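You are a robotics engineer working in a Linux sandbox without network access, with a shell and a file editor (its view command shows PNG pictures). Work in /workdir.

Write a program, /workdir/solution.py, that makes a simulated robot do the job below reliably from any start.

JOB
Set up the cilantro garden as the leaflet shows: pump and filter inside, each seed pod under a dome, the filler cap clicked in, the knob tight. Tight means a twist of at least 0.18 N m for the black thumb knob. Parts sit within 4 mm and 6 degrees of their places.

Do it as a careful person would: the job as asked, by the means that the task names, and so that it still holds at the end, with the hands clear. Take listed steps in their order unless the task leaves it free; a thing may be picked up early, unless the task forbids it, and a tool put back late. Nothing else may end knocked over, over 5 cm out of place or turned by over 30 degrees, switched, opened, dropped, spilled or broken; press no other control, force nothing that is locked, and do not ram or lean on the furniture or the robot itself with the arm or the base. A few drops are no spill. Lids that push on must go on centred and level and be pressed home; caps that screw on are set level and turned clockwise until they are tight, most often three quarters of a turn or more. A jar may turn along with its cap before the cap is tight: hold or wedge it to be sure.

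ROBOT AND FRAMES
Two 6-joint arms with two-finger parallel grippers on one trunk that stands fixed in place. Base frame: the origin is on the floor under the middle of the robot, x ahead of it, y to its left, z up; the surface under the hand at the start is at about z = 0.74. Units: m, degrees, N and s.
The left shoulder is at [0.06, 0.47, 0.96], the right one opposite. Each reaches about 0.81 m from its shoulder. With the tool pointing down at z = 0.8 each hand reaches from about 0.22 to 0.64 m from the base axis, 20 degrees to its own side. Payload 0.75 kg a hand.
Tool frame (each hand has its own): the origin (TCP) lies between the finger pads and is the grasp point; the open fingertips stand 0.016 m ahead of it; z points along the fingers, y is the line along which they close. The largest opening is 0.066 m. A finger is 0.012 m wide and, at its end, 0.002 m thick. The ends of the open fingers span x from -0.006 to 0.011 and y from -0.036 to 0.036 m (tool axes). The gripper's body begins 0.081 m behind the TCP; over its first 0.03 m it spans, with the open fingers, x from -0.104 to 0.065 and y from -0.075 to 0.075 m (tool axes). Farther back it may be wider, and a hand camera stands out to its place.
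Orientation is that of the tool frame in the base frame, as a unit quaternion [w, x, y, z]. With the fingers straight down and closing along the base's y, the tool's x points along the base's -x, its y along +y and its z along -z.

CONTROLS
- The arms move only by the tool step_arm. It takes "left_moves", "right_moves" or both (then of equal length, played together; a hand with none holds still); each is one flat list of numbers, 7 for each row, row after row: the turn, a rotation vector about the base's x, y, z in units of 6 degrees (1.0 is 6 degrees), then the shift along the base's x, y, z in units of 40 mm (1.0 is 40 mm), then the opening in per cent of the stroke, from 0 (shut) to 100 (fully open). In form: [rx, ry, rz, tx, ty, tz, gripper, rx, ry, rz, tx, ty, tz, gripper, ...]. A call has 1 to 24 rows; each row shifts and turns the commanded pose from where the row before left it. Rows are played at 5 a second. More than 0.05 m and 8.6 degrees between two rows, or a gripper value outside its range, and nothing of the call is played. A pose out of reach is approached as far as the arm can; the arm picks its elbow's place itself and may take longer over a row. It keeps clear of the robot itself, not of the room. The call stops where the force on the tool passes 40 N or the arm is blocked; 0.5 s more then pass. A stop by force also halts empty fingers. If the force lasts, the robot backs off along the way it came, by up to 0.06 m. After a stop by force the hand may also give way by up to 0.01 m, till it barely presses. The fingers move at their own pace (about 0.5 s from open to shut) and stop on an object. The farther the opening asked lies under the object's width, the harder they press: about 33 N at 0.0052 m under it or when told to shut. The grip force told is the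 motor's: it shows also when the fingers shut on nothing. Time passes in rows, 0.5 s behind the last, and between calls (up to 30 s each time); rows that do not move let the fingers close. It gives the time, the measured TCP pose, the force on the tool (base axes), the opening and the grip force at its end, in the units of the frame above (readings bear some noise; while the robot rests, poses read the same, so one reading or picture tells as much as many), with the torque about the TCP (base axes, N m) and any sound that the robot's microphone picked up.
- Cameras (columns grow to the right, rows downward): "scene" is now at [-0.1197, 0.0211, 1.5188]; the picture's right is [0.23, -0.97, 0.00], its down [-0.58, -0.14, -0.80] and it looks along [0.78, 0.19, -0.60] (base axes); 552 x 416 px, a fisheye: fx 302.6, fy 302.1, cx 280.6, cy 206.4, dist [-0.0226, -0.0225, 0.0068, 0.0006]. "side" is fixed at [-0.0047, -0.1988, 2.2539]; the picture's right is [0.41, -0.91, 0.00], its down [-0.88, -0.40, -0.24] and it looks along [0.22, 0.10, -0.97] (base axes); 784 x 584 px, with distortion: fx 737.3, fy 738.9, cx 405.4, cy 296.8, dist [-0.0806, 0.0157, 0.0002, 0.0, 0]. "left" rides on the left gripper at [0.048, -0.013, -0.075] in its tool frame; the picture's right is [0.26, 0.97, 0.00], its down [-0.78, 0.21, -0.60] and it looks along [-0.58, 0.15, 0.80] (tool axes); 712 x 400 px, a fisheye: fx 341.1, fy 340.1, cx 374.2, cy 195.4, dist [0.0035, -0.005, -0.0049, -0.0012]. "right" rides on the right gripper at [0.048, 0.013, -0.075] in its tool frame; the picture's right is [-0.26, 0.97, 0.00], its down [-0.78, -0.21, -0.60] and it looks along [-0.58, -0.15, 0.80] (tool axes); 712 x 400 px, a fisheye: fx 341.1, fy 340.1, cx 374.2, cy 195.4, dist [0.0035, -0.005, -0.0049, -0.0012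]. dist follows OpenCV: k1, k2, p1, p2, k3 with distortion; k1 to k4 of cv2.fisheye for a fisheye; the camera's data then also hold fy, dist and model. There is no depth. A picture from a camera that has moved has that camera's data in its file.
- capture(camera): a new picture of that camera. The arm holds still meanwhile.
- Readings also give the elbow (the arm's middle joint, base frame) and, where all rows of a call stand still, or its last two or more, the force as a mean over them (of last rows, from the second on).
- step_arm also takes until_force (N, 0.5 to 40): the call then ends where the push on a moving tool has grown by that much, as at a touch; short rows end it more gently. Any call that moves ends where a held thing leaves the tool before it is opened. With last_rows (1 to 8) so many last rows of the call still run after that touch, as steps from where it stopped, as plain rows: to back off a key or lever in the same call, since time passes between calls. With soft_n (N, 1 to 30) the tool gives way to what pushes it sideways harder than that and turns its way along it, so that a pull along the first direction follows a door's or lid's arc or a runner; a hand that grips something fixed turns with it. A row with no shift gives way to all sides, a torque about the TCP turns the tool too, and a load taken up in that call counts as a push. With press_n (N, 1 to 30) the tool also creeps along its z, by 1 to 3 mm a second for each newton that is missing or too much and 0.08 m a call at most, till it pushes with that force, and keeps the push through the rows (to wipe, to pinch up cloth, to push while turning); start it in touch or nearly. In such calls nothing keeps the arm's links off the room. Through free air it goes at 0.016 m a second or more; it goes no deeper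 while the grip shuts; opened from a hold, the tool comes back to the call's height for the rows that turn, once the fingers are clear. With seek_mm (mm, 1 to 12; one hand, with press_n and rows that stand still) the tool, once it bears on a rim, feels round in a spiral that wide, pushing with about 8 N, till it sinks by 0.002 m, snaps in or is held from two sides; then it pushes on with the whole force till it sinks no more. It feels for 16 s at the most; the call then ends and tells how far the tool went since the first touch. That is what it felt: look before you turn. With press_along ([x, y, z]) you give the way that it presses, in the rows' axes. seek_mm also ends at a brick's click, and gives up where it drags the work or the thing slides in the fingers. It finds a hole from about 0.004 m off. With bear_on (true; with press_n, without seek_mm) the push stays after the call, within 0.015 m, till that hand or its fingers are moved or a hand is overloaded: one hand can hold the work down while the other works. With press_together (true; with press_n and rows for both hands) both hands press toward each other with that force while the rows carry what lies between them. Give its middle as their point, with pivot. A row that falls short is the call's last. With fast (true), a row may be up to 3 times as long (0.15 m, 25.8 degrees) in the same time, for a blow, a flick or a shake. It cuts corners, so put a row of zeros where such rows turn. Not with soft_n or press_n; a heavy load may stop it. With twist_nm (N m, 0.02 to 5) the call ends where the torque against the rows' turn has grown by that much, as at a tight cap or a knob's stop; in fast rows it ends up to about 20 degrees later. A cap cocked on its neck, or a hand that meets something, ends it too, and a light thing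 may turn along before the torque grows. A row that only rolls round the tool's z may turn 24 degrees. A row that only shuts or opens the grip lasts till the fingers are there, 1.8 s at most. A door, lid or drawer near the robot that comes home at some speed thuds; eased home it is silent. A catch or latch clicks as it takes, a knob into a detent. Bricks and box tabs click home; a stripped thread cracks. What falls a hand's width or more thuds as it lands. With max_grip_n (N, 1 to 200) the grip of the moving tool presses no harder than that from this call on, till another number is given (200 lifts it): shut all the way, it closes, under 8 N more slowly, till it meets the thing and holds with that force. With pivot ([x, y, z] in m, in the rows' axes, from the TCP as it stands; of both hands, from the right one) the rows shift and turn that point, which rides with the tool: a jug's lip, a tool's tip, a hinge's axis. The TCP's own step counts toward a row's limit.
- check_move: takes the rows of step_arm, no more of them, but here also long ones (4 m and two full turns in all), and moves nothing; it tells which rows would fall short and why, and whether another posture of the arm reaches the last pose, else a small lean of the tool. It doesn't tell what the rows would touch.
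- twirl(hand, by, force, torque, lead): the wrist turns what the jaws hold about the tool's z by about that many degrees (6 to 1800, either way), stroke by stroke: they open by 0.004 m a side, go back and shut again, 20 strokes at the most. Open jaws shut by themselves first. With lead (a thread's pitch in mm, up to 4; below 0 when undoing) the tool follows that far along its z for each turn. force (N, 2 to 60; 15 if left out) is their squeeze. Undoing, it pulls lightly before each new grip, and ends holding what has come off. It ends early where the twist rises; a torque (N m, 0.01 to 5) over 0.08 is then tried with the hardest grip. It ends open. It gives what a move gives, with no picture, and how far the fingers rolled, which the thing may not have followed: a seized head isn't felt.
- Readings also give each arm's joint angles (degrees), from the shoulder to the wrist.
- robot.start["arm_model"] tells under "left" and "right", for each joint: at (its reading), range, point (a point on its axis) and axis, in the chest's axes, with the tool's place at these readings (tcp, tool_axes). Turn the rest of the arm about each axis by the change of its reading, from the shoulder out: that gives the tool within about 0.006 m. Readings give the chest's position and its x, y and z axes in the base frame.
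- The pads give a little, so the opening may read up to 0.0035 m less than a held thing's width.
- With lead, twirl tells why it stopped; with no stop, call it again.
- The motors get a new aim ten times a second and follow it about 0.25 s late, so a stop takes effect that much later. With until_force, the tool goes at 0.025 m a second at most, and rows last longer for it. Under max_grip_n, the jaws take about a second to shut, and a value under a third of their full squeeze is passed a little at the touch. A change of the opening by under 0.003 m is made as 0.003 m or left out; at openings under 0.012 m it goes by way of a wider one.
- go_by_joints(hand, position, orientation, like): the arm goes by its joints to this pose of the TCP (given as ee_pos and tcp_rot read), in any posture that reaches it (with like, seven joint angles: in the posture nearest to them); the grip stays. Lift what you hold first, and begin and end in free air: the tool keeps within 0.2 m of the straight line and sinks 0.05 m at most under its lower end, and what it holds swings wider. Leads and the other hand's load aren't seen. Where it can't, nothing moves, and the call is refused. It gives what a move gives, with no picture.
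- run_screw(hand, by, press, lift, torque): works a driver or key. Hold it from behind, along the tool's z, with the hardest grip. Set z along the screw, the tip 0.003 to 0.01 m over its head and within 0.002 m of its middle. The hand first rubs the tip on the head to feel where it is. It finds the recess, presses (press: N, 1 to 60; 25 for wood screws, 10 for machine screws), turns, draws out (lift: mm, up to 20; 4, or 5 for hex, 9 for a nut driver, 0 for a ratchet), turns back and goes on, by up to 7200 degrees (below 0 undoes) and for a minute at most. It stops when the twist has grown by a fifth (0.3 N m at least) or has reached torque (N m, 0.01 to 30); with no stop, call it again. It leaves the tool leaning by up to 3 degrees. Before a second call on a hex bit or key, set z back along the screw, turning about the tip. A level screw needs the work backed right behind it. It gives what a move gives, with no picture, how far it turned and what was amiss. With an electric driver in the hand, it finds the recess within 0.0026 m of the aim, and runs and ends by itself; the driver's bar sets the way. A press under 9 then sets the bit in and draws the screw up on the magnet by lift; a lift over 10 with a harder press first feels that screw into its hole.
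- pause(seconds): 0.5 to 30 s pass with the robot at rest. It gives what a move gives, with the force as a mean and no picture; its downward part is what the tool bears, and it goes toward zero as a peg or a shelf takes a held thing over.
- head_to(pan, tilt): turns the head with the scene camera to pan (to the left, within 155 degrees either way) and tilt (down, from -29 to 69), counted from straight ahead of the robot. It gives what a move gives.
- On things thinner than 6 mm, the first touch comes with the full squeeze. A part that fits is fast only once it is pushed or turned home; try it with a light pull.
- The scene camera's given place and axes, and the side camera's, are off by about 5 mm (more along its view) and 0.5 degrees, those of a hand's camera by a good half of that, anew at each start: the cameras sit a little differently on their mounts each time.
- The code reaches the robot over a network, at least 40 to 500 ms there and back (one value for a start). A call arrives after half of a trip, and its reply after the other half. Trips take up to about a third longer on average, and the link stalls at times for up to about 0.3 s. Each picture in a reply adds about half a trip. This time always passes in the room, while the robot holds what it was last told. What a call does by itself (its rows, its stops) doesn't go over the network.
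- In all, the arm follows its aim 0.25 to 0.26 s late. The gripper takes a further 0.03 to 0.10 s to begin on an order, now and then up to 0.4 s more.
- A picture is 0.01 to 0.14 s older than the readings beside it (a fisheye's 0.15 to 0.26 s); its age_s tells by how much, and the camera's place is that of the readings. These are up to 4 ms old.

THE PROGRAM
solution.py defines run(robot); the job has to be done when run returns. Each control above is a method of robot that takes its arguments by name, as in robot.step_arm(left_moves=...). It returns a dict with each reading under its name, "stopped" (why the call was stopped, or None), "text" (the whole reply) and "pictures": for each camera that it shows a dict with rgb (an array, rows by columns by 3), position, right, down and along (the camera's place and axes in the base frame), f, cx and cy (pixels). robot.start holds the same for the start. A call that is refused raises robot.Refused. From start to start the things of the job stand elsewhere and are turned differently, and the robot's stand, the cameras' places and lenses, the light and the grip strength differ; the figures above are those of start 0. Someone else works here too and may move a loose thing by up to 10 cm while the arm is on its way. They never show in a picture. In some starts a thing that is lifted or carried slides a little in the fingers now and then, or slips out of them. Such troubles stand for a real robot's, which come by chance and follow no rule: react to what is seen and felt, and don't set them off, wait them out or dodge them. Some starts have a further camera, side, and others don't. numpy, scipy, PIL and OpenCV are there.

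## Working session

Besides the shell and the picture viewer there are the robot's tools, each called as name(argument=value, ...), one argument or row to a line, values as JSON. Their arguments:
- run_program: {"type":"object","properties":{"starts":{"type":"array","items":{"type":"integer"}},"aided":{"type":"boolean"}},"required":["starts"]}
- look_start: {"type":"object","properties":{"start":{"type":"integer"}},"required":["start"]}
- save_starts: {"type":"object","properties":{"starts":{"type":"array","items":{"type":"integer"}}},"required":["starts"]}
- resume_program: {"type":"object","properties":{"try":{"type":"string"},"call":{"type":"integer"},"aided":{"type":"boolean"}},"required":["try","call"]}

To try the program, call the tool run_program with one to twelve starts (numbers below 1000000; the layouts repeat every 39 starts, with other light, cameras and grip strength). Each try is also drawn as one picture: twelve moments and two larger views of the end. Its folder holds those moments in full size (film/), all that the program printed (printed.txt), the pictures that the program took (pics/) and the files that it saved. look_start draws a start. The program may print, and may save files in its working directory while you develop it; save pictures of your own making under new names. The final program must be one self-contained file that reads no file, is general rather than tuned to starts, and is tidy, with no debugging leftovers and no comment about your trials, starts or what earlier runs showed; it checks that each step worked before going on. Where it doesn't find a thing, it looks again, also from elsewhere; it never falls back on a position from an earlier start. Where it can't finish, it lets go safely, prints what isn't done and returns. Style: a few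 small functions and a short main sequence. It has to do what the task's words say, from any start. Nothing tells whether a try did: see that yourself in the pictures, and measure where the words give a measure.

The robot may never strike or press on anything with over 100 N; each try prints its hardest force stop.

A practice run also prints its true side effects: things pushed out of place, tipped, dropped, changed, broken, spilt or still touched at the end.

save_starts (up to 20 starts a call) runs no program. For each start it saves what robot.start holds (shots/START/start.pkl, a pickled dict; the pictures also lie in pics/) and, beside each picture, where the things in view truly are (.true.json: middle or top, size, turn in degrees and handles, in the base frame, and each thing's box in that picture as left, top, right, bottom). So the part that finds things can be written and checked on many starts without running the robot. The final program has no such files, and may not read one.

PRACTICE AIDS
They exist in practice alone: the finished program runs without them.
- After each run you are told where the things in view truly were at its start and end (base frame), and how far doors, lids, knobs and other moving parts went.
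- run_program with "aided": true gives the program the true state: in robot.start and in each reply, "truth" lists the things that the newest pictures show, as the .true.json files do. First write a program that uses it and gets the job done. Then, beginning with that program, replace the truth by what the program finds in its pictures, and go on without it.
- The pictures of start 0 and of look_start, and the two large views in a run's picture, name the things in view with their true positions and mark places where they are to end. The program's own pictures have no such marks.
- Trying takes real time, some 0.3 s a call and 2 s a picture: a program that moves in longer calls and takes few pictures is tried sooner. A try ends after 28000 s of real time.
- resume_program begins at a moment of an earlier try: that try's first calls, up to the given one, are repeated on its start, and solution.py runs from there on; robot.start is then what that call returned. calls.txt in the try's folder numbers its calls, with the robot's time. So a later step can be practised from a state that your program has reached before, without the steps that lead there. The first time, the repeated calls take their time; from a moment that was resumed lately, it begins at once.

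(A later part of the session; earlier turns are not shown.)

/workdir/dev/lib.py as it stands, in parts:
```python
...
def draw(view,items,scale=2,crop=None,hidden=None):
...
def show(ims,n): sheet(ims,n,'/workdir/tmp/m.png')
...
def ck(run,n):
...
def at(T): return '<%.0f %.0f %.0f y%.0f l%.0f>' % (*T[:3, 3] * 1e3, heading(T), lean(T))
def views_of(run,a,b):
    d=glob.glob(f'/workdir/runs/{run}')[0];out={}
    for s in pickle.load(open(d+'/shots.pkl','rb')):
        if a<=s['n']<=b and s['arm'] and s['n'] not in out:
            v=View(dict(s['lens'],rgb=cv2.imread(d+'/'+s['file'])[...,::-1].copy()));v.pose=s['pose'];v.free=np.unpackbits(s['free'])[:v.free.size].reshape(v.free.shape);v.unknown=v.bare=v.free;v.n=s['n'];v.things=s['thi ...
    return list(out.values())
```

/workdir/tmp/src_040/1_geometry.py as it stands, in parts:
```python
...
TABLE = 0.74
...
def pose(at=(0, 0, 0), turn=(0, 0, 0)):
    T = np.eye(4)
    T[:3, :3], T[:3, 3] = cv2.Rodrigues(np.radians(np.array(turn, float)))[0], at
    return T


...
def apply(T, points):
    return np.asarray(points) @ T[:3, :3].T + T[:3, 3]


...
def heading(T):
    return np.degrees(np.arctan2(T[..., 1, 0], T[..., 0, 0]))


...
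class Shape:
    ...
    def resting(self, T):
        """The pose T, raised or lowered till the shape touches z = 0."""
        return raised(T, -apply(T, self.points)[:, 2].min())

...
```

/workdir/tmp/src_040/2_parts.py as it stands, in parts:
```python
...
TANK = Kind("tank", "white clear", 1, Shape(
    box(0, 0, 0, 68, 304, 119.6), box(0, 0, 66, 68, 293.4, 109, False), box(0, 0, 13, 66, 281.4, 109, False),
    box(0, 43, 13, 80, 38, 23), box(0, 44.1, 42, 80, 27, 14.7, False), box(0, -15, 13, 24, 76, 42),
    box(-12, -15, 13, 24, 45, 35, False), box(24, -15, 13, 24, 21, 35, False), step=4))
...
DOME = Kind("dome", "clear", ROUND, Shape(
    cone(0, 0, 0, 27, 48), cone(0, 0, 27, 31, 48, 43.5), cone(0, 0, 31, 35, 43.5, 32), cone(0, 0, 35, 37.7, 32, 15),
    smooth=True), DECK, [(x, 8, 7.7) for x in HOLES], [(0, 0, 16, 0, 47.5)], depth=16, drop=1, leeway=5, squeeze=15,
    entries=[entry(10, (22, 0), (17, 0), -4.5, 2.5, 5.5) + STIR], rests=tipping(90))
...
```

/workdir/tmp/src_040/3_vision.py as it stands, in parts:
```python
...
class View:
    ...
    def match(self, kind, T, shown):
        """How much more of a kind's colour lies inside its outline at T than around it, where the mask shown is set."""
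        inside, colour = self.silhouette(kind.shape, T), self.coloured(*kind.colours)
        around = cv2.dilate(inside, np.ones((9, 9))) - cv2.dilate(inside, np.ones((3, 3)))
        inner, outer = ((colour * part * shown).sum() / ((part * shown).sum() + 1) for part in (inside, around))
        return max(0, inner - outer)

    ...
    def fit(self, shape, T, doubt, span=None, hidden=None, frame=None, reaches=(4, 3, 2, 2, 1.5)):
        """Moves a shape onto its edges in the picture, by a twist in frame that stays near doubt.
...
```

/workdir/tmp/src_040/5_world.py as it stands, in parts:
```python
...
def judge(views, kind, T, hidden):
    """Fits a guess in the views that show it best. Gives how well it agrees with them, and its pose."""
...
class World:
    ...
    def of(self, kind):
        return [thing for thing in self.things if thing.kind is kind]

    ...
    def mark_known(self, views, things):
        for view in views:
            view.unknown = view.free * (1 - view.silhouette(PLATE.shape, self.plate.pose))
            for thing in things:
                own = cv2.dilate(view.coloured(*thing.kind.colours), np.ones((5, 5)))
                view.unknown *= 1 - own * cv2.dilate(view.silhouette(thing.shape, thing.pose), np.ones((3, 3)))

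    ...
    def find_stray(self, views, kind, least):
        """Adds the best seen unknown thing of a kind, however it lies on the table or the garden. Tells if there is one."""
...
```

View /workdir/tmp/m.png

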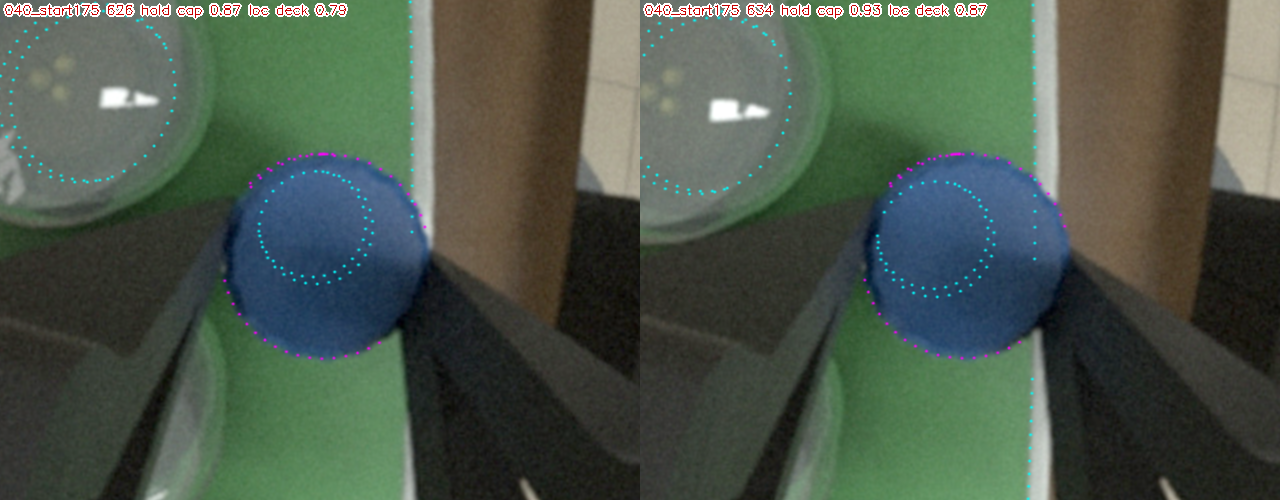

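```bash
cd /workdir/dev; . ~/.env; for d in ../runs/040_start*; do echo -n "${d##*/} "; grep ' in  *deck\|askew' $d/log.txt | sed 's/.*to home (\([^|]*\)|.* \([-0-9.]*\)) to aim.*/[\1\2]/' | tr '\n' ' ' | cut -c1-400; echo; done; grep -A140 'FORCED DROP pod' ../runs/040_start65/log.txt | grep 'pod' | cut -c1-150 | grep -v locate | head -24; cat > t29.py <<'E'
from lib import *
import lib
lib.DBG=lambda k,*a: print(' | '.join(a[0][:5])) if k=='strays' else None
run='040_start159';w=ck(run,787);t=min(w.of(DOME),key=lambda t:norm(t.pose[:2,3]-[.6,-.383]));w.things.remove(t);T0=list(w.things)
for a,b in ((797,807),(870,879),(905,915)):
    V=views_of(run,a,b);w.things=list(T0);w.find_stray(V,DOME,.1)
    w.mark_known(V,T0)
    for r,p in ((0,(600,-414,0)),(2,(598,-415,0)),(1,(600,-414,-159)),(1,(600,-414,-140))):
        rest=DOME.rests[r];T=pose((p[0]/1e3,p[1]/1e3,TABLE),(0,0,p[2]))@pose(-apply(rest,DOME.shape.middle)*[1,1,0])@rest
        s,U=judge(V,DOME,T,None);o=[v.fit(DOME.shape,U,[.004,.004,.002,.5,.5,4]) for v in V];print('  ',r,'%.2f'%s,at(U),['%.2f %.2f'%(x[1],v.match(DOME,x[0],v.unknown)) for v,x in zip(V,o)])
E
python t29.py
```

```text
040_start158 [3.2 -22.2 6.5 0.7] [4.4 -13.1 5.8 0.1] [4.2 -0.3 1.3 0.1] [4.1 -0.7 1.2 0.1] 

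040_start159 [1.0 -15.1 5.3 -0.1] [2.8 -5.2 1.8 0.3] [2.4 -5.5 1.6 0.4] [2.2 -16.5 7.0 0.7] [3.0 -5.0 1.3 0.4] [2.9 -5.0 1.3 0.4] [3.6 -27.0 8.8 1.4] [-3.8 -12.6 9.5 0.2] [-1.4 -3.4 8.2 0.4] [0.5 -10.5 5.9 -0.2] [2.8 -6.3 3.1 -0.0] [2.2 -6.7 1.9 -0.0] Trouble: the deck lies askew in the fingers [-1.3 -11.8 5.6 -0.5] [0.6 0.0 1.8 0.1] [0.1 -0.1 1.6 -0.0] 

040_start162 
040_start169 [-1.1 -11.4 3.1 -0.3] [-0.5 0.3 1.2 0.0] [-0.5 0.3 1.2 0.0] 

040_start175 [-0.1 -9.0 9.2 0.5] [0.4 0.2 0.9 -0.0] [-0.2 -0.2 1.0 -0.0] 

040_start62 [2.7 -23.2 8.7 0.4] [-1.1 -17.0 9.0 0.6] [-0.0 -5.6 0.8 0.2] [-1.0 -6.9 0.5 0.3] [3.4 -23.1 10.2 0.1] [2.4 -15.5 -0.2 -0.4] [3.7 -5.0 -1.1 -0.4] [3.7 -4.9 -1.1 -0.4] [-1.1 -13.0 7.2 0.2] [-0.4 -3.3 -0.4 -0.1] [-1.0 -4.1 -0.3 -0.1] 

040_start63 [-0.6 -9.3 10.2 0.4] [0.1 0.2 0.6 0.1] [-0.6 -0.4 0.1 0.0] 

040_start65 [-1.0 -9.3 8.6 0.8] [-0.3 1.3 0.7 0.2] [-0.4 0.9 0.6 0.2] 

FORCED DROP pod <313 -111 848 y8 l0>
Trouble: the pod slipped out of the fingers
 297   487 found   pod <359 -288 750 y-4 l86> 7.85
 306   505 found   pod <359 -290 750 y-3 l86> 5.48
 306   505 step    ===== pod cpu 115
 306   505 plan    pod <356 -352 740 y-2 l0> cost 2.6 ('right', '<358 -350 787 y-137 l180>', 0.0255)
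 315   521 grip    pod right gap 24.6 grip 16.0 [-1.0 -2.8 -0.2 | 0.1 -0.0 -0.2]
 319   526 hold    pod share 0.59 [0.1 -0.3 0.5 | -0.3 -0.1 0.0]
 320   528 over    pod to home (-0.7 0.7 44.7 | 0.1 0.1 0.1) to aim (-0.6 0.7 0.7 | 0.1 0.1 0.1) gap 24.6 F [1.3 3.2 0.2] 
 322   532 in      pod to home (-1.8 -1.2 10.8 | -0.2 0.0 0.1) to aim (-1.8 -1.2 -2.2 | -0.2 0.0 0.1) gap 24.6 F [0.18 0.24 1.14] 
 327   536 seat    pod (0.6 0.5 0.7 | -0.5 0.2 -0.0) 1.3
 327   536 step    ===== pod cpu 118
 327   536 plan    pod <375 -273 740 y-1 l0> cost 5.2 ('right', '<383 -273 784 y179 l150>', 0.0255)
Trouble: the pod is not where it was
 341   561 found   pod <371 -252 750 y31 l86> 8.12
 350   578 found   pod <368 -253 750 y38 l86> 4.69
 350   578 step    ===== pod cpu 133
 350   578 plan    pod <618 -268 740 y2 l0> cost 5.2 ('right', '<610 -266 784 y-13 l150>', 0.0255)
 357   593 grip    pod right gap 24.6 grip 16.0 [0.8 -0.4 -0.9 | -0.2 0.1 0.1]
 362   606 hold    pod share 0.93 [-0.2 0.8 -0.2 | -0.1 -0.1 -0.0]
 363   608 over    pod to home (-0.3 -0.8 43.9 | 0.3 -0.2 -0.0) to aim (-0.5 -0.9 -0.1 | 0.3 -0.2 -0.0) gap 24.6 F [2.9 5.6 0. ] 
 365   611 in      pod to home (-0.6 -0.2 12.4 | -0.2 0.2 0.2) to aim (-0.6 -0.2 -0.6 | -0.2 0.2 0.2) gap 24.6 F [ 0.62 -0.7   3.18] 
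 370   617 seat    pod (0.7 -0.1 -1.1 | -0.0 0.1 0.0) 1.3
 370   617 step    ===== pod cpu 135
4.7 <600 -414 740 y0 l0> | 3.7 <592 -397 764 y30 l90> | 3.5 <608 -424 764 y-151 l90> | 2.5 <613 -406 764 y-62 l90>
   0 0.24 <600 -413 740 y-0 l0> ['0.33 0.31', '0.00 0.00', '0.53 0.75']
   2 0.22 <600 -414 778 y0 l180> ['0.23 0.30', '0.00 0.00', '0.51 0.74']
   1 0.14 <606 -426 764 y-158 l90> ['0.36 0.32', '0.00 0.00', '0.28 0.79']
   1 0.18 <610 -423 764 y-143 l90> ['0.38 0.30', '0.00 0.00', '0.31 0.75']
3.2 <598 -414 778 y0 l180> | 2.8 <608 -400 764 y-41 l90> | 2.6 <600 -414 740 y-0 l0> | 2.4 <608 -422 764 y-133 l90>
   0 0.11 <601 -414 740 y0 l0> ['0.22 0.37', '0.23 0.50', '0.22 0.67']
   2 0.13 <598 -414 778 y0 l180> ['0.31 0.35', '0.21 0.51', '0.27 0.70']
   1 0.14 <604 -427 764 y-158 l90> ['0.32 0.35', '0.18 0.40', '0.34 0.75']
   1 0.11 <608 -423 764 y-139 l90> ['0.28 0.35', '0.19 0.37', '0.26 0.62']
3.1 <609 -400 764 y-41 l90> | 3.1 <598 -415 778 y-0 l180> | 2.8 <731 573 764 y37 l90> | 2.6 <740 554 778 y-0 l180> | 2.5 <609 -422 764 y-131 l90>
   0 0.13 <598 -414 740 y-0 l0> ['0.15 0.36', '0.20 0.54', '0.31 0.70']
   2 0.13 <598 -415 778 y0 l180> ['0.31 0.32', '0.21 0.52', '0.27 0.69']
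   1 0.15 <604 -427 764 y-158 l90> ['0.28 0.34', '0.18 0.43', '0.35 0.79']
   1 0.12 <608 -422 764 y-138 l90> ['0.27 0.34', '0.14 0.36', '0.33 0.66']
```

```bash
cd /workdir/dev; . ~/.env; cat > t30.py <<'E'
from lib import *
for run,c in (('040_start62',None),('040_start159',None),('040_start158',None)):
    L=open(f'../runs/{run}/log.txt').read();import re
    for n,k in re.findall(r'^ *(\d+) +\d+ step +===== (\w+)',L,re.M):
        if k in('pump','filter','deck') or k=='basket' and last=='deck': T=ck(run,int(n)).of(TANK)[0].pose;print(k,(T[:2,3]*1e3).round(1),'%.1f'%heading(T),end=' | ')
        last=k
    print()
run='040_start159';V=views_of(run,797,807)+views_of(run,870,879);V=[v for v in V if v.n!=804];print([(t['centre'],t.get('size')) for t in V[-1].truth if 'dome' in t['name'] and t['centre'][0]>.55])
best=None
for tilt in (80,90,100,110):
  rest=DOME.shape.resting(pose(turn=(tilt,0,0)));out=[]
  for yaw in range(0,360,15):
    T=pose((.6,-.414,TABLE),(0,0,yaw))@pose(-apply(rest,DOME.shape.middle)*[1,1,0])@rest
    o=[v.fit(DOME.shape,T,[.004,.004,.002,.5,.5,4],[.008,.008,0,0,0,0],None,pose(apply(T,DOME.shape.middle))) for v in V];out.append((np.mean([x[1] for x in o]),yaw,o))
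  s,yaw,o=max(out,key=lambda x:x[0]);print(tilt,'%.2f'%s,yaw,[at(x[0])+'%.2f'%x[1] for x in o])
  if best is None or s>best[0]: best=s,o
show([draw(v,[(DOME.shape,x[0])],4,(300,300)) for v,x in zip(V,best[1])],5)
E
python t30.py
```

```text
pump [ 430.7 -166.8] -90.6 | pump [ 431.6 -166.6] -90.7 | filter [279.4  16.1] -94.6 | deck [280.1  16.4] -92.4 | basket [279.8  16.5] -92.4 | 
pump [619.1 -86.9] -171.2 | pump [619.8 -86.8] -171.2 | pump [619.6 -86.8] -171.1 | pump [619.6 -86.8] -171.0 | filter [300.2  30.2] 85.1 | deck [300.1  30.2] 85.0 | deck [303.3  32.2] 85.0 | basket [303.4  32.2] 85.0 | 
pump [593.5  82.2] 97.1 | pump [593.4  81.8] 96.9 | pump [595.   83.6] 97.2 | filter [309.9  24.4] 89.4 | deck [313.6  21.7] 91.5 | basket [313.7  22.6] 91.2 | 
[([0.598, -0.411, 0.764], [0.049, 0.049, 0.038])]
80 0.35 135 ['<583 -427 763 y134 l80>0.36', '<589 -425 764 y136 l80>0.42', '<580 -428 763 y134 l80>0.24', '<581 -429 763 y133 l80>0.28', '<586 -422 764 y132 l80>0.43']
90 0.30 315 ['<612 -403 764 y-45 l90>0.33', '<610 -405 764 y-44 l90>0.29', '<610 -402 764 y-46 l90>0.27', '<610 -401 764 y-46 l90>0.31', '<608 -404 764 y-44 l90>0.30']
100 0.29 30 ['<592 -398 768 y32 l100>0.39', '<591 -400 768 y30 l100>0.40', '<591 -397 769 y32 l100>0.24', '<592 -399 768 y29 l100>0.16', '<589 -398 769 y30 l100>0.27']
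110 0.38 300 ['<610 -403 771 y-56 l110>0.49', '<611 -405 772 y-56 l110>0.45', '<608 -403 771 y-56 l110>0.42', '<608 -406 771 y-58 l110>0.19', '<609 -403 771 y-56 l110>0.36']
```

View /workdir/tmp/m.png

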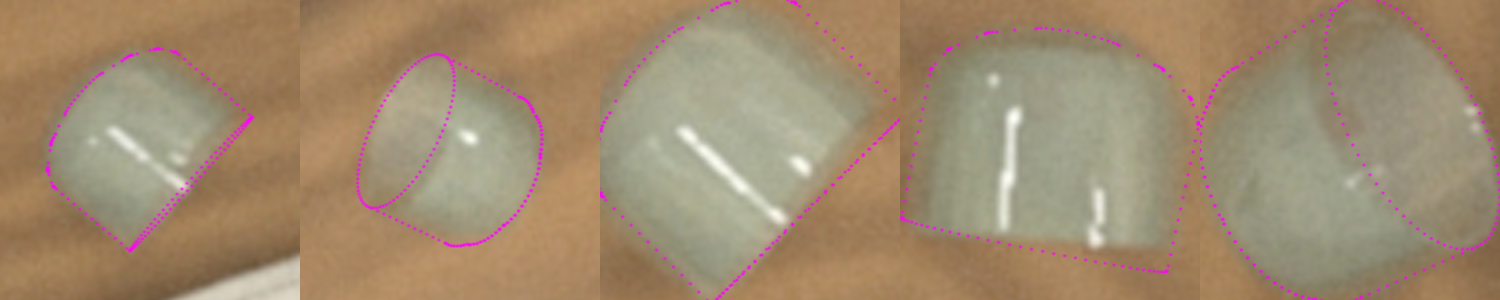

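```bash
cd /workdir/dev; ls src; wc -l src/*; cat ed.py; cat build.py; ls /workdir; ls /workdir/tries | tail -20
```

```text
1_geometry.py
2_parts.py
3_vision.py
4_arm.py
5_world.py
6_moves.py
7_tank.py
8_main.py
  144 src/1_geometry.py
  110 src/2_parts.py
  217 src/3_vision.py
  209 src/4_arm.py
  338 src/5_world.py
  552 src/6_moves.py
  162 src/7_tank.py
  126 src/8_main.py
 1858 total
import glob
def P(n): return glob.glob(f'/workdir/dev/src/{n}_*.py')[0] if isinstance(n,int) else n
def sub(p,a,b,n=1):
    p=P(p);s=open(p).read();assert a in s,(p,a);open(p,'w').write(s.replace(a,b,n))
def between(p,a,b,new):
    p=P(p);s=open(p).read();i=s.index(a);j=s.index(b,i) if b else len(s);open(p,'w').write(s[:i]+new+s[j:])
"""build.py [ck=runs/NNN/ckXXXX.bin] [stop=name] [extra=file] | final"""
import glob,sys,base64,re
o=dict(a.split('=') if '=' in a else (a,1) for a in sys.argv[1:])
src=''.join(open(f).read() for f in sorted(glob.glob('/workdir/dev/src/[1-8]_*.py')))
if 'final' in o:
    src=''.join(l for l in src.splitlines(True) if not l.strip().startswith('DBG(')).replace('def main(robot)','def run(robot)').rstrip()+'\n'
else:
    h=open('/workdir/dev/harness.py').read()
    if 'ck' in o:
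        f=glob.glob(o['ck'])[0];h=h.replace('CHECKPOINT = None','CHECKPOINT = (%d, %r)'%(int(re.findall(r'ck(\d+)',f)[-1]),base64.b64encode(open(f,'rb').read()).decode()))
    if 'stop' in o: h=h.replace('STOP_AT = None','STOP_AT = %r'%o['stop'])
    src+=h+(open(o['extra']).read() if 'extra' in o else '')
compile(src,'s','exec');open('/workdir/solution.py','w').write(src);print(len(src.splitlines()),'lines',len(src))
dev
pics
runs
shots
solution.py
start0
tmpls: cannot access '/workdir/tries': No such file or directory
```

```bash
cd /workdir/dev; cat src/1* src/2* src/3*
```

```text
"""Sets up the cilantro garden. Lengths are in m (shapes in mm), angles in degrees, poses are 4 x 4."""
import itertools

import cv2
import numpy as np
from numpy.linalg import inv, norm

TABLE = 0.74


# ---------------------------------------------------------------- geometry

def pose(at=(0, 0, 0), turn=(0, 0, 0)):
    T = np.eye(4)
    T[:3, :3], T[:3, 3] = cv2.Rodrigues(np.radians(np.array(turn, float)))[0], at
    return T


def spin(axis, angles):
    """Turns about one axis, for one angle or an array of them."""
    a, (i, j) = np.radians(angles), ((1, 2), (2, 0), (0, 1))[axis]
    T = np.tile(np.eye(4), np.shape(a) + (1, 1))
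    T[..., i, i] = T[..., j, j] = np.cos(a)
    T[..., j, i], T[..., i, j] = np.sin(a), -np.sin(a)
    return T


def twist(x):
    return pose(x[:3], x[3:])


def untwist(T):
    axis = np.array([T[2, 1] - T[1, 2], T[0, 2] - T[2, 0], T[1, 0] - T[0, 1]])
    return np.r_[T[:3, 3], unit(axis) * np.degrees(np.arctan2(norm(axis), np.trace(T[:3, :3]) - 1))]


def apply(T, points):
    return np.asarray(points) @ T[:3, :3].T + T[:3, 3]


def unit(v):
    return v / (norm(v, axis=-1, keepdims=True) + 1e-15)


def raised(T, height):
    return pose((0, 0, height)) @ T


def backed(T, way):
    return T @ pose((0, 0, -way))


def heading(T):
    return np.degrees(np.arctan2(T[..., 1, 0], T[..., 0, 0]))


def lean(T):
    return np.degrees(np.arccos(np.clip(T[..., 2, 2], -1, 1)))


def grid(*axes):
    return np.stack(np.meshgrid(*axes, indexing="ij"), -1).reshape(-1, len(axes))


def box(x, y, z0, z1, length, width, solid=True):
    return False, solid, x, y, z0, z1, length / 2, width / 2


def cone(x, y, z0, z1, bottom, top=None, solid=True):
    return True, solid, x, y, z0, z1, bottom / 2, (top or bottom) / 2


class Shape:
    """A solid made of boxes and cones that are added in turn, or cut away together with all above them."""

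    def __init__(self, *pieces, step=2.0, smooth=False):
        self.pieces, self.step, self.smooth = pieces, step, smooth
        self.hulls = [self.creases(*piece)[0] / 1000 for piece in pieces if piece[1]]
        points, ways = np.hstack([self.creases(*piece) for piece in pieces])
        across = np.where(np.abs(ways[:, 2:]) > 0.5, [1.0, 0, 0], [0, 0, 1.0])[:, None]
        turns = (np.arange(8)[:, None] + 0.5) * np.pi / 4
        around = across * np.cos(turns) + np.cross(ways[:, None], across) * np.sin(turns)
        inside = self.distance((points[:, None] + 0.3 * around) / 1000) < 0
        keep = (inside.sum(1) > 0) & (inside.sum(1) < (5 if smooth else 4))
        self.points, self.ways = points[keep] / 1000, ways[keep]
        self.outward = -unit((around * inside[..., None]).sum(1))[keep]
        self.low, self.high = self.points.min(0), self.points.max(0)
        cells = grid(*(np.linspace(a, b, int((b - a) / max(0.0018, step / 2500)) + 2) for a, b in zip(self.low, self.high)))
        self.skin = cells[np.abs(self.distance(cells) + 0.0006) < 0.0011]
        self.middle = self.skin.mean(0)
        self.radius = norm(self.points - self.middle, axis=1).max()

    def creases(self, is_round, _, x, y, z0, z1, a, b):
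        """Points on the edges of one piece, and the ways those edges run."""
        edges = []
        for z, r in ((z0, a), (z1, b)) if is_round else ():
            t = np.linspace(0, 2 * np.pi, int(2 * np.pi * r / self.step) + 8, endpoint=False)
            edges.append([np.c_[x + r * np.cos(t), y + r * np.sin(t), z + 0 * t], np.c_[-np.sin(t), np.cos(t), 0 * t]])
        half = np.array([a, b, (z1 - z0) / 2])
        for axis in () if is_round else range(3):
            count = max(1, int(2 * half[axis] / self.step))
            spots = np.roll(grid((2 * np.arange(count) + 1) / count - 1, (-1, 1), (-1, 1)), axis, 1)
            edges.append([[x, y, (z0 + z1) / 2] + half * spots, 0 * spots + np.eye(3)[axis]])
        return np.hstack(edges)

    def distance(self, points):
        X, Y, Z = np.moveaxis(np.asarray(points, np.float32) * 1000, -1, 0)
        out = np.full(X.shape, 1e4, np.float32)
        for is_round, solid, x, y, z0, z1, a, b in self.pieces:
            if is_round:
                d = np.sqrt((X - x) ** 2 + (Y - y) ** 2) - (a + (b - a) * np.clip((Z - z0) / (z1 - z0), 0, 1))
            else:
                d = np.maximum(np.abs(X - x) - a, np.abs(Y - y) - b)
            d = np.maximum(d, (np.maximum(z0 - Z, Z - z1) if solid else z0 - Z) - 0.001)
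            out = np.minimum(out, d) if solid else np.maximum(out, -d)
        return out / 1000

    def resting(self, T):
        """The pose T, raised or lowered till the shape touches z = 0."""
        return raised(T, -apply(T, self.points)[:, 2].min())

    def blocks(self, points, ways):
        steps = np.geomspace(0.0008, min(0.16, 2 * self.radius), 56)[:, None]
        return (self.distance(points[:, None] + ways[:, None] * steps) < -1e-4).any(1)

    def outline(self, eye):
        """The edges and the cones' flanks that an eye sees: points, and the ways they run."""
        edges = [[self.points, self.ways, self.outward]]
        for is_round, solid, x, y, z0, z1, a, b in self.pieces:
            e = eye * 1000 - [x, y, z0]
            cos = (a + (b - a) / (z1 - z0) * e[2]) / np.hypot(e[0], e[1])
            for sign in (-1, 1) if is_round and solid and abs(cos) < 1 else ():
                t = np.arctan2(e[1], e[0]) + sign * np.arccos(cos)
                out, count = np.array([np.cos(t), np.sin(t), 0]), max(1, int((z1 - z0) / self.step))
                flank = (b - a) * out + [0, 0, z1 - z0]
                spots = ([x, y, z0] + a * out + flank * (np.arange(count)[:, None] + 0.5) / count) / 1000
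                edges.append([spots, 0 * spots + unit(flank), 0 * spots + out])
        points, ways, outward = np.hstack(edges)
        hidden = self.blocks(points + outward * 1e-4, unit(eye - points))
        if self.smooth:
            hidden |= self.blocks(points + outward * 1e-4, unit(points - eye)) & (points[:, 2] > 0)
        return points[~hidden], ways[~hidden]


# ---------------------------------------------------------------- the parts

class Kind:
    """A kind of part; all figures are in mm, in its own frame.

    It looks the same at folds turns about its z, and can lie at the turns rests (usually at the first). It belongs
    at homes on the part of the kind on, sinks by depth into its seat, is pushed with push (N) and is let go drop
    above home, or by leeway higher. A grip is a point, the heading of the fingers there (0: they close along y) and the width."""

    def __init__(self, name, colours, folds, shape, on=None, homes=((0, 0, 0),), grips=(), depth=0, push=1.5, drop=0,
                 leeway=2.5, hover=0, entries=(), squeeze=200, rests=((0, 0, 0),)):
        self.name, self.colours, self.shape, self.on = name, colours.split(), shape, on
        self.is_long = shape.radius > 0.05
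        self.turns = spin(2, np.arange(folds) * 360 / folds)
        self.rests = [shape.resting(pose(turn=turn)) for turn in rests]
        self.homes = [pose(np.array(home) / 1000) for home in homes]
        self.depth, self.drop, self.leeway, self.hover = np.array([depth, drop, leeway, hover or depth + 14]) / 1000
        self.push, self.squeeze, self.entries = push, squeeze, entries
        self.grips = [(pose(np.array(at) / 1000, (0, 0, yaw + flip)), width / 1000)
                      for *at, yaw, width in grips for flip in (0, 180)[:1 + folds % 2]]


def tipping(angle):
    """The rests of a round part: upright, on its flank at this angle, and upside down."""
    return (0, 0, 0), (angle, 0, 0), (180, 0, 0)


def moves(pivot, tilts, *steps):
    """Poses and the force at each. A step is a shift, a share of the tilts that lower +x and +y about pivot, and a force."""
    pivot, turn = pose((*np.array(pivot) / 1000, 0)), np.array([-tilts[1], tilts[0], 0])
    return [(pose(np.array(shift) / 1000) @ pivot @ pose(turn=turn * share) @ inv(pivot), np.array(force))
            for shift, share, force in steps]


def entry(height, corner, tilts, aside=2.2, firm=1.2, dip=3.0):
    """The way into a close fit that begins at this height above home.

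    The part dips one corner in, clear of the walls by aside (below 0 for a hole that goes over a peg), slides
    that corner against the walls with the force firm, and comes upright along them."""
    way = np.sign(corner) * np.sign(aside)
    return moves(corner, tilts, *(((*(-way * abs(aside) * clear), max(0, height - sunk)), tilt, (*(way * across), -downward))
                                  for sunk, clear, tilt, across, downward in (
        (-3, 1, 1, 0, 0), (dip, 1, 1, 0, 0), (dip + 0.5, -0.3, 1, firm, 0.5), (5, 0, 0, 0.7 * firm, 1.5), (6, 0, 0, 0, 2))))


def sideways(steps, edge, height):
    """An entry along y instead of downward, with the part's edge at this y ahead and at this height."""
    frame = pose((0, edge / 1000, 0), (90, 0, 0))
    return [(raised(frame @ T @ inv(frame), height / 1000), frame[:3, :3] @ force) for T, force in steps]


# Tilted so, with the top of its hole against the stud, the lamp has the bottom of its hole in line with the tenon.
OVER_TENON = moves((0, 0), (14, 11), ((3.5, 0, 22), 1, (0.7, 1.2, 0)), ((3.7, 0, 14.5), 1, (0.7, 1.5, 0)),
                   ((3, 0, 13.5), 1, (0, 1.3, -0.5)), ((2, -1.5, 13), 0.9, (0, -1.3, -0.7)), ((0, 0, 13), 0.9, (-2, 0, -0.7)),
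                   ((0, 0, 11), 0.5, (-2, 0, -1)), ((0, 0, 10), 0, (-1.3, 0, -1.5)), ((0, 0, 9), 0, (0, 0, -2)))
OVER_STUD = moves((0, 0), (0, 0), ((0, 0, 35), 0, (0, 0, 0)), ((0, 0, 23), 0, (0, 0, -0.5)))
STIR = moves((0, 0), (0, 0), *(((2.5 * x, 2.5 * y, 4), 0, (2 * x, 2 * y, -1.5))
                               for x, y in ((1, 0), (0.5, 1), (-0.5, 1), (-0.5, -1), (0.5, -1), (1, 0), (0, 0))))
ROUND = 24
MIRRORS = np.array([np.diag([x, y, 1.0, 1.0]) for x in (1, -1) for y in (1, -1)])
FACES = (0, 0, 0), (90, 0, 0), (0, 90, 0)
HOLES = (116, -116, 60, -60)
TANK = Kind("tank", "white clear", 1, Shape(
    box(0, 0, 0, 68, 304, 119.6), box(0, 0, 66, 68, 293.4, 109, False), box(0, 0, 13, 66, 281.4, 109, False),
    box(0, 43, 13, 80, 38, 23), box(0, 44.1, 42, 80, 27, 14.7, False), box(0, -15, 13, 24, 76, 42),
    box(-12, -15, 13, 24, 45, 35, False), box(24, -15, 13, 24, 21, 35, False), step=4))
PUMP = Kind("pump", "dark", 2, Shape(box(0, 0, 0, 33, 44, 34), cone(0, 0, 33, 43.5, 9)),
            TANK, [(-12, -15, 13)], [(0, 0, z, *how) for z in (22, 27) for how in ((0, 34), (90, 44))], depth=11, push=6,
            entries=[entry(11, (22, 17), (5.5, 7))], rests=FACES)
FILTER = Kind("filter", "blue", 2, Shape(box(0, 0, 0, 37.3, 20, 34)),
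              TANK, [(24, -15, 13)], [(0, 0, z, *how) for z in (24, 30) for how in ((0, 34), (90, 20))], depth=11, push=6,
              hover=44, entries=[entry(11, (10, 17), (9, 6))], squeeze=15, rests=FACES)
DECK = Kind("deck", "green", 1, Shape(
    box(0, 0, 0, 7.7, 291, 107), box(0, -7.5, 7.7, 29.3, 13, 48), box(0, 50, 0, 7.7, 40, 40, False),
    *(cone(x, 8, 0, 7.7, 34.6, solid=False) for x in HOLES),
    cone(-88, -35, 0, 7.7, 16.8, solid=False), cone(88, -35, 0, 7.7, 21.6, solid=False), step=3),
    TANK, [(0, 0, 66)], [(0, -1, z, 90, 14) for z in (17.5, 20)], depth=14, push=6,
    entries=[sideways(entry(22, (20, 0), (12, 0), -2.5), 53.5, 7), entry(2, (145.5, 53.5), (1, 2.5), 2)])
BASKET = Kind("basket", "dark", ROUND, Shape(
    cone(0, 0, 0, 34, 25, 33.4), cone(0, 0, 34, 43.8, 41), cone(0, 0, 4, 43.8, 20, 27.8, False)),
    DECK, [(x, 8, -26.3) for x in HOLES], [(0, 0, 36, 0, 41)], depth=34, drop=8, leeway=4, squeeze=20, rests=tipping(77))
POD = Kind("pod", "brown", ROUND, Shape(cone(0, 0, 0, 46.3, 20.6, 26.2)),
           DECK, [(x, 8, -22.7) for x in HOLES], [(0, 0, 36, 0, 25.5)], depth=40, drop=13, leeway=4, squeeze=15,
           rests=tipping(86.5))
DOME = Kind("dome", "clear", ROUND, Shape(
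    cone(0, 0, 0, 27, 48), cone(0, 0, 27, 31, 48, 43.5), cone(0, 0, 31, 35, 43.5, 32), cone(0, 0, 35, 37.7, 32, 15),
    smooth=True), DECK, [(x, 8, 7.7) for x in HOLES], [(0, 0, 16, 0, 47.5)], depth=16, drop=1, leeway=5, squeeze=15,
    entries=[entry(10, (22, 0), (17, 0), -4.5, 2.5, 5.5) + STIR], rests=tipping(90))
GAUGE = Kind("gauge", "red", ROUND, Shape(cone(0, 0, 0, 41, 16), cone(0, 0, 41, 55, 24)),
             DECK, [(-88, -35, -33.3)], [(0, 0, 46, 0, 24)], depth=41, drop=5, leeway=4, entries=[entry(41, (8, 0), (16, 0), 3, 2.2)],
             rests=tipping(84.5))
CAP = Kind("cap", "blue", ROUND, Shape(cone(0, 0, 0, 8, 20), cone(0, 0, 8, 19, 28.2)),
           DECK, [(88, -35, 0.5)], [(0, 0, z, 0, 28) for z in (10, 15)], depth=7.5, push=22, entries=[entry(7.2, (10, 0), (10, 0), 2.5, 2.2)],
           rests=tipping(90))
POST = Kind("post", "white clear", 2, Shape(
    box(0, 0, 0, 150, 26.2, 14), box(0, 0, 150, 163.5, 18.2, 10), cone(0, 0, 163.5, 179, 5.5), step=3),
    TANK, [(0, 44.1, 42)], [(0, y, z, 90, 26) for y in (-1.5, 1.5) for z in (90, 110)] + [(0, 0, 100, 0, 14)],
    depth=38, push=6, entries=[entry(38, (13.1, 7), (7, 10))], rests=FACES[1:])
LAMP = Kind("lamp", "white", 1, Shape(
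    box(0, -41.5, 0, 11, 250, 51), box(0, -0.85, 0, 14.5, 44, 30.3), box(0, 0, 0, 14.5, 19.1, 11.2, False), step=2.5),
    POST, [(0, 0, 150)], [(0, -4, 8.5, 90, 44), (-40, -41.5, 8, 0, 51), (40, -41.5, 8, 0, 51)], depth=29, push=6,
    entries=[OVER_STUD, OVER_TENON])
KNOB = Kind("knob", "dark", ROUND, Shape(cone(0, 0, 0, 0.5, 6.5), cone(0, 0, 0.5, 4.3, 20), cone(0, 0, 4.3, 15.5, 29.8)),
            LAMP, [(0, 0, 14.5)], [(-2.5, 0, 8.5, 0, 30)], depth=15, push=3, leeway=8, rests=tipping(90))
BLOCK = Kind("block", "tan", 4, Shape(box(0, 0, 0, 24, 44, 44), cone(0, 0, 3, 24, 18, solid=False)))
PLATE = Kind("plate", "", 1, Shape(box(0, 0, 0, 53, 360, 1200), step=50))
KINDS = [(DECK,), (TANK,), (LAMP,), (POST,), (GAUGE,), (FILTER, CAP), (PUMP, BASKET, KNOB), (POD,), (DOME,), (BLOCK,)]
STEPS = [PUMP, FILTER, DECK, BASKET, POD, DOME, GAUGE, CAP, POST, LAMP, KNOB]


# ---------------------------------------------------------------- pictures

# Colours against the table's wood, as logarithms of red / green, green / blue and green.
TONES = [("wood", 0, 0, 0), ("wood", 0.01, -0.02, -0.25), ("wood", 0, 0, 0.17), ("wood", -0.08, -0.08, 0.2),
         ("wood", 0.02, 0.02, -0.45), ("tan", -0.06, 0.01, 0.3), ("tan", -0.01, 0.11, -0.2),
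         ("white", -0.26, -0.3, 0.65), ("white", -0.26, -0.32, 0.3), ("white", -0.28, -0.3, 1),
         ("clear", -0.21, -0.17, 0.25), ("dark", -0.2, -0.28, -0.55), ("dark", -0.16, -0.22, -1),
         ("dark", -0.19, -0.24, -0.2), ("brown", -0.05, -0.13, -0.45), ("brown", -0.05, -0.14, -0.1),
         ("red", 0.7, -0.25, -0.4),
         ("green", -0.65, 0.15, 0.38), ("green", -0.5, 0.12, 0),
         ("blue", -0.55, -0.75, 0), ("blue", -0.42, -0.55, -0.5), ("blue", -0.33, -0.47, 0.05)]


class View:
    """One fisheye picture, the pose of its camera and the mask of what is not covered."""

    def __init__(self, picture):
        self.lens, self.rgb = picture, picture["rgb"]
        self.pose = np.eye(4)
        self.pose[:3] = np.c_[picture["right"], picture["down"], picture["along"], picture["position"]]
        self.pose = twist(untwist(self.pose))
        self.height, self.width = self.rgb.shape[:2]
        vivid = cv2.transform(self.soft(), np.eye(3) - 0.4 / 3)
        self.slopes = [np.int16(cv2.Sobel(vivid, cv2.CV_32F, *way, scale=16)) for way in ((1, 0), (0, 1))]
        self.grain = float(np.median(norm(self.slopes[0][::3, ::3], axis=2)))
        self.free = np.zeros((self.height, self.width), np.uint8)
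        cv2.circle(self.free, (int(picture["cx"]), int(picture["cy"])), int(1.04 * picture["f"]), 1, -1)
        self.free[:3] = self.free[-3:] = self.free[:, :3] = self.free[:, -3:] = 0
        self.edge_maps = self.tones = None

    def soft(self):
        return cv2.GaussianBlur(self.rgb.astype(np.float32), (0, 0), 0.9)

    def warp(self, angle):
        return np.polyval([*self.lens["dist"][::-1], 1], np.minimum(angle ** 2, 1.7))

    def project(self, points):
        x, y, z = np.moveaxis(apply(inv(self.pose), points), -1, 0)
        radius = np.hypot(x, y) + 1e-12
        angle = np.arctan2(radius, z)
        scale, lens = angle * self.warp(angle) / radius, self.lens
        return np.stack([lens["cx"] + lens["f"] * x * scale, lens["cy"] + lens["fy"] * y * scale], -1)

    def ground(self, pixels, z):
        """Where the rays of these pixels meet the height z."""
        flat = (np.asarray(pixels, float) - [self.lens["cx"], self.lens["cy"]]) / [self.lens["f"], self.lens["fy"]]
        angle = radius = norm(flat, axis=-1, keepdims=True)
        for _ in range(6):
            angle = radius / self.warp(angle)
        rays = np.concatenate([unit(flat) * np.sin(angle), np.cos(angle)], -1) @ self.pose[:3, :3].T
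        return self.pose[:3, 3] + rays * (z - self.pose[2, 3]) / np.minimum(rays[..., 2:], -0.01)

    def sample(self, image, pixels):
        flat = np.asarray(pixels, np.float32).reshape(-1, 2)
        rows = np.resize(flat, (len(flat) // 512 + 1, 512, 2))
        values = cv2.remap(image, rows, None, cv2.INTER_LINEAR).reshape(-1, *image.shape[2:])
        return values[:len(flat)].reshape(np.shape(pixels)[:-1] + image.shape[2:])

    def coloured(self, *names):
        """The mask of the pixels that have one of these colours."""
        if self.tones is None:
            logs = np.log(self.soft() + 8)
            warmth = logs[..., 0] - logs[..., 2]
            warm = (self.free > 0) & (warmth > 0.35) & (logs[..., 0] - logs[..., 1] < 0.5) & (logs[..., 1] > 4)
            usual = np.median(logs[warm], 0) if warm.sum() > 2000 else np.log(np.float32([128, 98, 72]))
            wood = np.float32((self.free > 0) & (np.abs(warmth - usual[0] + usual[2]) < 0.2) & (logs[..., 1] > usual[1] - 0.45))[..., None]
            near = cv2.blur(cv2.blur(np.dstack([logs * wood, wood]), (61, 61)), (61, 61))
            r, g, b = np.moveaxis(logs - (near[..., :3] + 0.002 * usual) / (near[..., 3:] + 0.002), -1, 0)
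            self.tones, least = np.zeros_like(self.free), np.inf
            for k, (_, x, y, z) in enumerate(TONES):
                off = (r - g - x) ** 2 + (g - b - y) ** 2 + 0.16 * (g - z) ** 2
                self.tones[off < least], least = k, np.minimum(least, off)
        return np.uint8([tone[0] in names for tone in TONES])[self.tones]

    def silhouette(self, shape, T):
        mask, eye = np.zeros_like(self.free), self.pose[:3, 3]
        for points in shape.hulls:
            rays = apply(T, points) - eye
            rays = unit(rays[cv2.convexHull(np.float32(rays[:, :2] / np.minimum(rays[:, 2:], -0.005)), returnPoints=False)])
            rim = rays + (np.roll(rays, -1, 0) - rays) * np.arange(8)[:, None] / 8
            cv2.fillPoly(mask, [np.int32(self.project(eye + rim.reshape(-1, 3)) * 4)], 1, shift=2)
        return mask

    def match(self, kind, T, shown):
        """How much more of a kind's colour lies inside its outline at T than around it, where the mask shown is set."""
        inside, colour = self.silhouette(kind.shape, T), self.coloured(*kind.colours)
        around = cv2.dilate(inside, np.ones((9, 9))) - cv2.dilate(inside, np.ones((3, 3)))
        inner, outer = ((colour * part * shown).sum() / ((part * shown).sum() + 1) for part in (inside, around))
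        return max(0, inner - outer)

    def cover(self, corners):
        """Masks out the convex body with these corners."""
        share = np.linspace(0, 1, 7 if len(corners) < 20 else 1)[:, None, None, None]
        points = corners if len(share) == 1 else corners[:, None] * share + corners * (1 - share)
        hull = cv2.convexHull(np.clip(self.project(points.reshape(-1, 3)), -2000, 2000).astype(np.int32))
        cv2.fillConvexPoly(self.free, hull, 0)
        cv2.polylines(self.free, [hull], True, 0, 7)

    def contrast(self, gx, gy, a, b):
        """How plainly (0 to 1) an edge with the normal (a, b) shows in these slopes."""
        across, along = gx * a + gy * b, gy * a - gx * b
        g = np.sqrt(np.einsum("...i,...i", across, across)) - np.sqrt(np.einsum("...i,...i", along, along))
        return np.maximum(g, 0) / (np.abs(g) + 4 * self.grain)

    def normals(self, points, ways):
        pixels = self.project(points)
        way = unit(self.project(points + ways * 1e-4) - pixels)
        return pixels, np.c_[-way[:, 1], way[:, 0]]

    def rates(self, points, frame):
        """The shift in pixels of the points for each unit of a twist in this frame."""
        axes = frame[:3, :3].T
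        moves = np.concatenate([axes + 0 * points[:, None],
                                np.cross(np.radians(axes), (points - frame[:3, 3])[:, None]) * 1000], 1)
        shifts = self.project(points[:, None] + moves * 1e-5) - self.project(points)[:, None]
        return np.swapaxes(shifts, 1, 2) * ([1e5] * 3 + [1e2] * 3)

    def nearest_edges(self, pixels, normals, reach):
        """How far along each normal the picture has an edge, and how plain that is."""
        steps = np.arange(-reach - 0.5, reach + 0.6, 0.5)
        line = pixels[:, None] + normals[:, None] * steps[:, None]
        g = self.contrast(*(self.sample(s, line) for s in self.slopes), *normals.T[..., None, None])
        peaks = g[:, 1:-1] * (g[:, 1:-1] >= g[:, :-2]) * (g[:, 1:-1] > g[:, 2:])
        i, k = np.arange(len(g)), np.argmax(peaks * np.exp(-(steps[1:-1] / reach) ** 2), 1)
        a, b, c = g[i, k], g[i, k + 1], g[i, k + 2]
        offsets = steps[k + 1] + 0.25 * np.clip((a - c) / (a - 2 * b + c - 1e-6), -1, 1)
        return offsets, np.clip(2 * peaks[i, k] - 0.4, 0, 1)

    def search(self, points, ways, frame, span, fine=2.0):
        """The twist within span that lays these edges best on the picture's."""
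        if self.edge_maps is None:
            turns = np.arange(8, dtype=np.float32) * np.pi / 8
            self.edge_maps = np.array([np.uint8(255 * np.where(self.free, cv2.GaussianBlur(self.contrast(
                *self.slopes, np.cos(t), np.sin(t)), (0, 0), 0.8), 0.15)) for t in turns])
        some = np.linspace(0, len(points) - 1, min(200, len(points))).astype(int)
        (pixels, normals), rates = self.normals(points[some], ways[some]), self.rates(points[some], frame)
        counts = np.ceil(np.array(span) * np.sqrt((rates ** 2).sum(1).mean(0)) / fine).astype(int)
        twists = grid(*(np.linspace(-a, a, 2 * n + 1) for a, n in zip(span, counts)))
        kinds, scores = np.round(np.arctan2(normals[:, 1], normals[:, 0]) * 8 / np.pi).astype(int) % 8, []
        for batch in np.array_split(twists, len(twists) // 2000 + 1):
            u, v = (np.clip(batch @ rates[:, k].T + pixels[:, k] + 0.5, 0, size - 1).astype(int)
                    for k, size in enumerate((self.width, self.height)))
            scores.append(self.edge_maps[kinds, v, u].mean(1))
        return twists[np.argmax(np.concatenate(scores))]

    def edges(self, shape, T, hidden=None):
        """The edges of a shape at T that should show, in the base frame."""
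        points, ways = shape.outline(apply(inv(T), self.pose[:3, 3]))
        points, ways = apply(T, points), ways @ T[:3, :3].T
        shown = self.sample(self.free, self.project(points)) > 0
        if hidden:
            shown[shown] = ~hidden(points[shown], self.pose[:3, 3])
        return points[shown], ways[shown]

    def fit(self, shape, T, doubt, span=None, hidden=None, frame=None, reaches=(4, 3, 2, 2, 1.5)):
        """Moves a shape onto its edges in the picture, by a twist in frame that stays near doubt.

        Gives the pose, the share of its edges that were found and the information matrix."""
        frame = pose(T[:3, 3]) if frame is None else frame
        prior, x = (np.array(doubt) + 1e-7) ** -2, np.zeros(6)
        for k, reach in enumerate(((None,) if span else ()) + reaches):
            move = frame @ twist(x) @ inv(frame)
            if k in (0, 1 if span else 0, 3):
                points, ways = self.edges(shape, move @ T, hidden)
                points, ways = apply(inv(move), points), ways @ move[:3, :3]
            if len(points) < 12:
                return T, 0.0, np.zeros((6, 6))
            if reach is None:
                x = self.search(points, ways, frame, span)
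                continue
            pixels, normals = self.normals(apply(move, points), ways @ move[:3, :3].T)
            offsets, plain = self.nearest_edges(pixels, normals, reach)
            J, step = np.einsum("ni,nij->nj", normals, self.rates(apply(move, points), frame @ pose(x[:3]))), np.zeros(6)
            for _ in range(4):
                weighted = J.T * plain / (4 + ((offsets - J @ step) * 6 / reach) ** 2)
                step = np.linalg.solve(weighted @ J + np.diag(prior), weighted @ offsets - prior * x)
            x = x + step
        return frame @ twist(x) @ inv(frame) @ T, np.mean(plain * (np.abs(offsets - J @ step) < 1)), weighted @ J


FINGER_EDGE = np.array([[14.8, 17.8, -19], [8.4, 0.15, 16.5], [-1.7, -0.15, 15.5], [-16.3, 4.1, -25.1]]) / 1000
FINGER = np.array([[8.4, 0, 16.5], [-1.7, 0, 15.5], [8.4, 2, 16.5], [-1.7, 2, 15.5],
                   [20, 5, -38], [-25, 6.5, -50], [20, 33, -48], [-25, 30, -50]]) / 1000
KNUCKLE = np.array([[x, y, z] for y in (6, 33) for x, z in (
    (19, -39), (27, -42), (31, -47), (30, -55), (20, -60), (24, -80), (-25, -80), (-25, -50))]) / 1000


def both_fingers(points, gap):
    return [(points + [0, gap / 2, 0]) * [1, sign, 1] for sign in (-1, 1)]


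class FingerEdges:
    def __init__(self, gap):
        corners = np.array(both_fingers(FINGER_EDGE, gap))
        sides = np.diff(corners, axis=1)[:, :, None]
        self.points = (corners[:, :-1, None] + sides * np.linspace(0.1, 0.9, 16)[:, None]).reshape(-1, 3)
        self.ways = np.repeat(unit(sides), 16, 2).reshape(-1, 3)

    def outline(self, _):
        return self.points, self.ways


def nominal_mount(side):
    s = SIGN[side]
    return twist(untwist(np.array([[0.2563 * s, -0.7756, -0.5769, 0.0483], [0.9666, 0.2059 * s, 0.1526 * s, -0.0128 * s],
                                   [0, -0.5967, 0.8025, -0.0745], [0, 0, 0, 1]])))


def true_mount(picture, side, gap):
    """The hand camera's pose in the frame of the fingers, from where they show in its picture."""
    view = View(picture)
    view.pose = nominal_mount(side)
    fingers, _, _ = view.fit(FingerEdges(gap), np.eye(4), [0.004] * 3 + [0.3] * 3, [0.009] * 3 + [0] * 3,
                             frame=pose(view.pose[:3, 3]), reaches=(3, 2, 2, 1.5))
    return inv(fingers) @ view.pose
```

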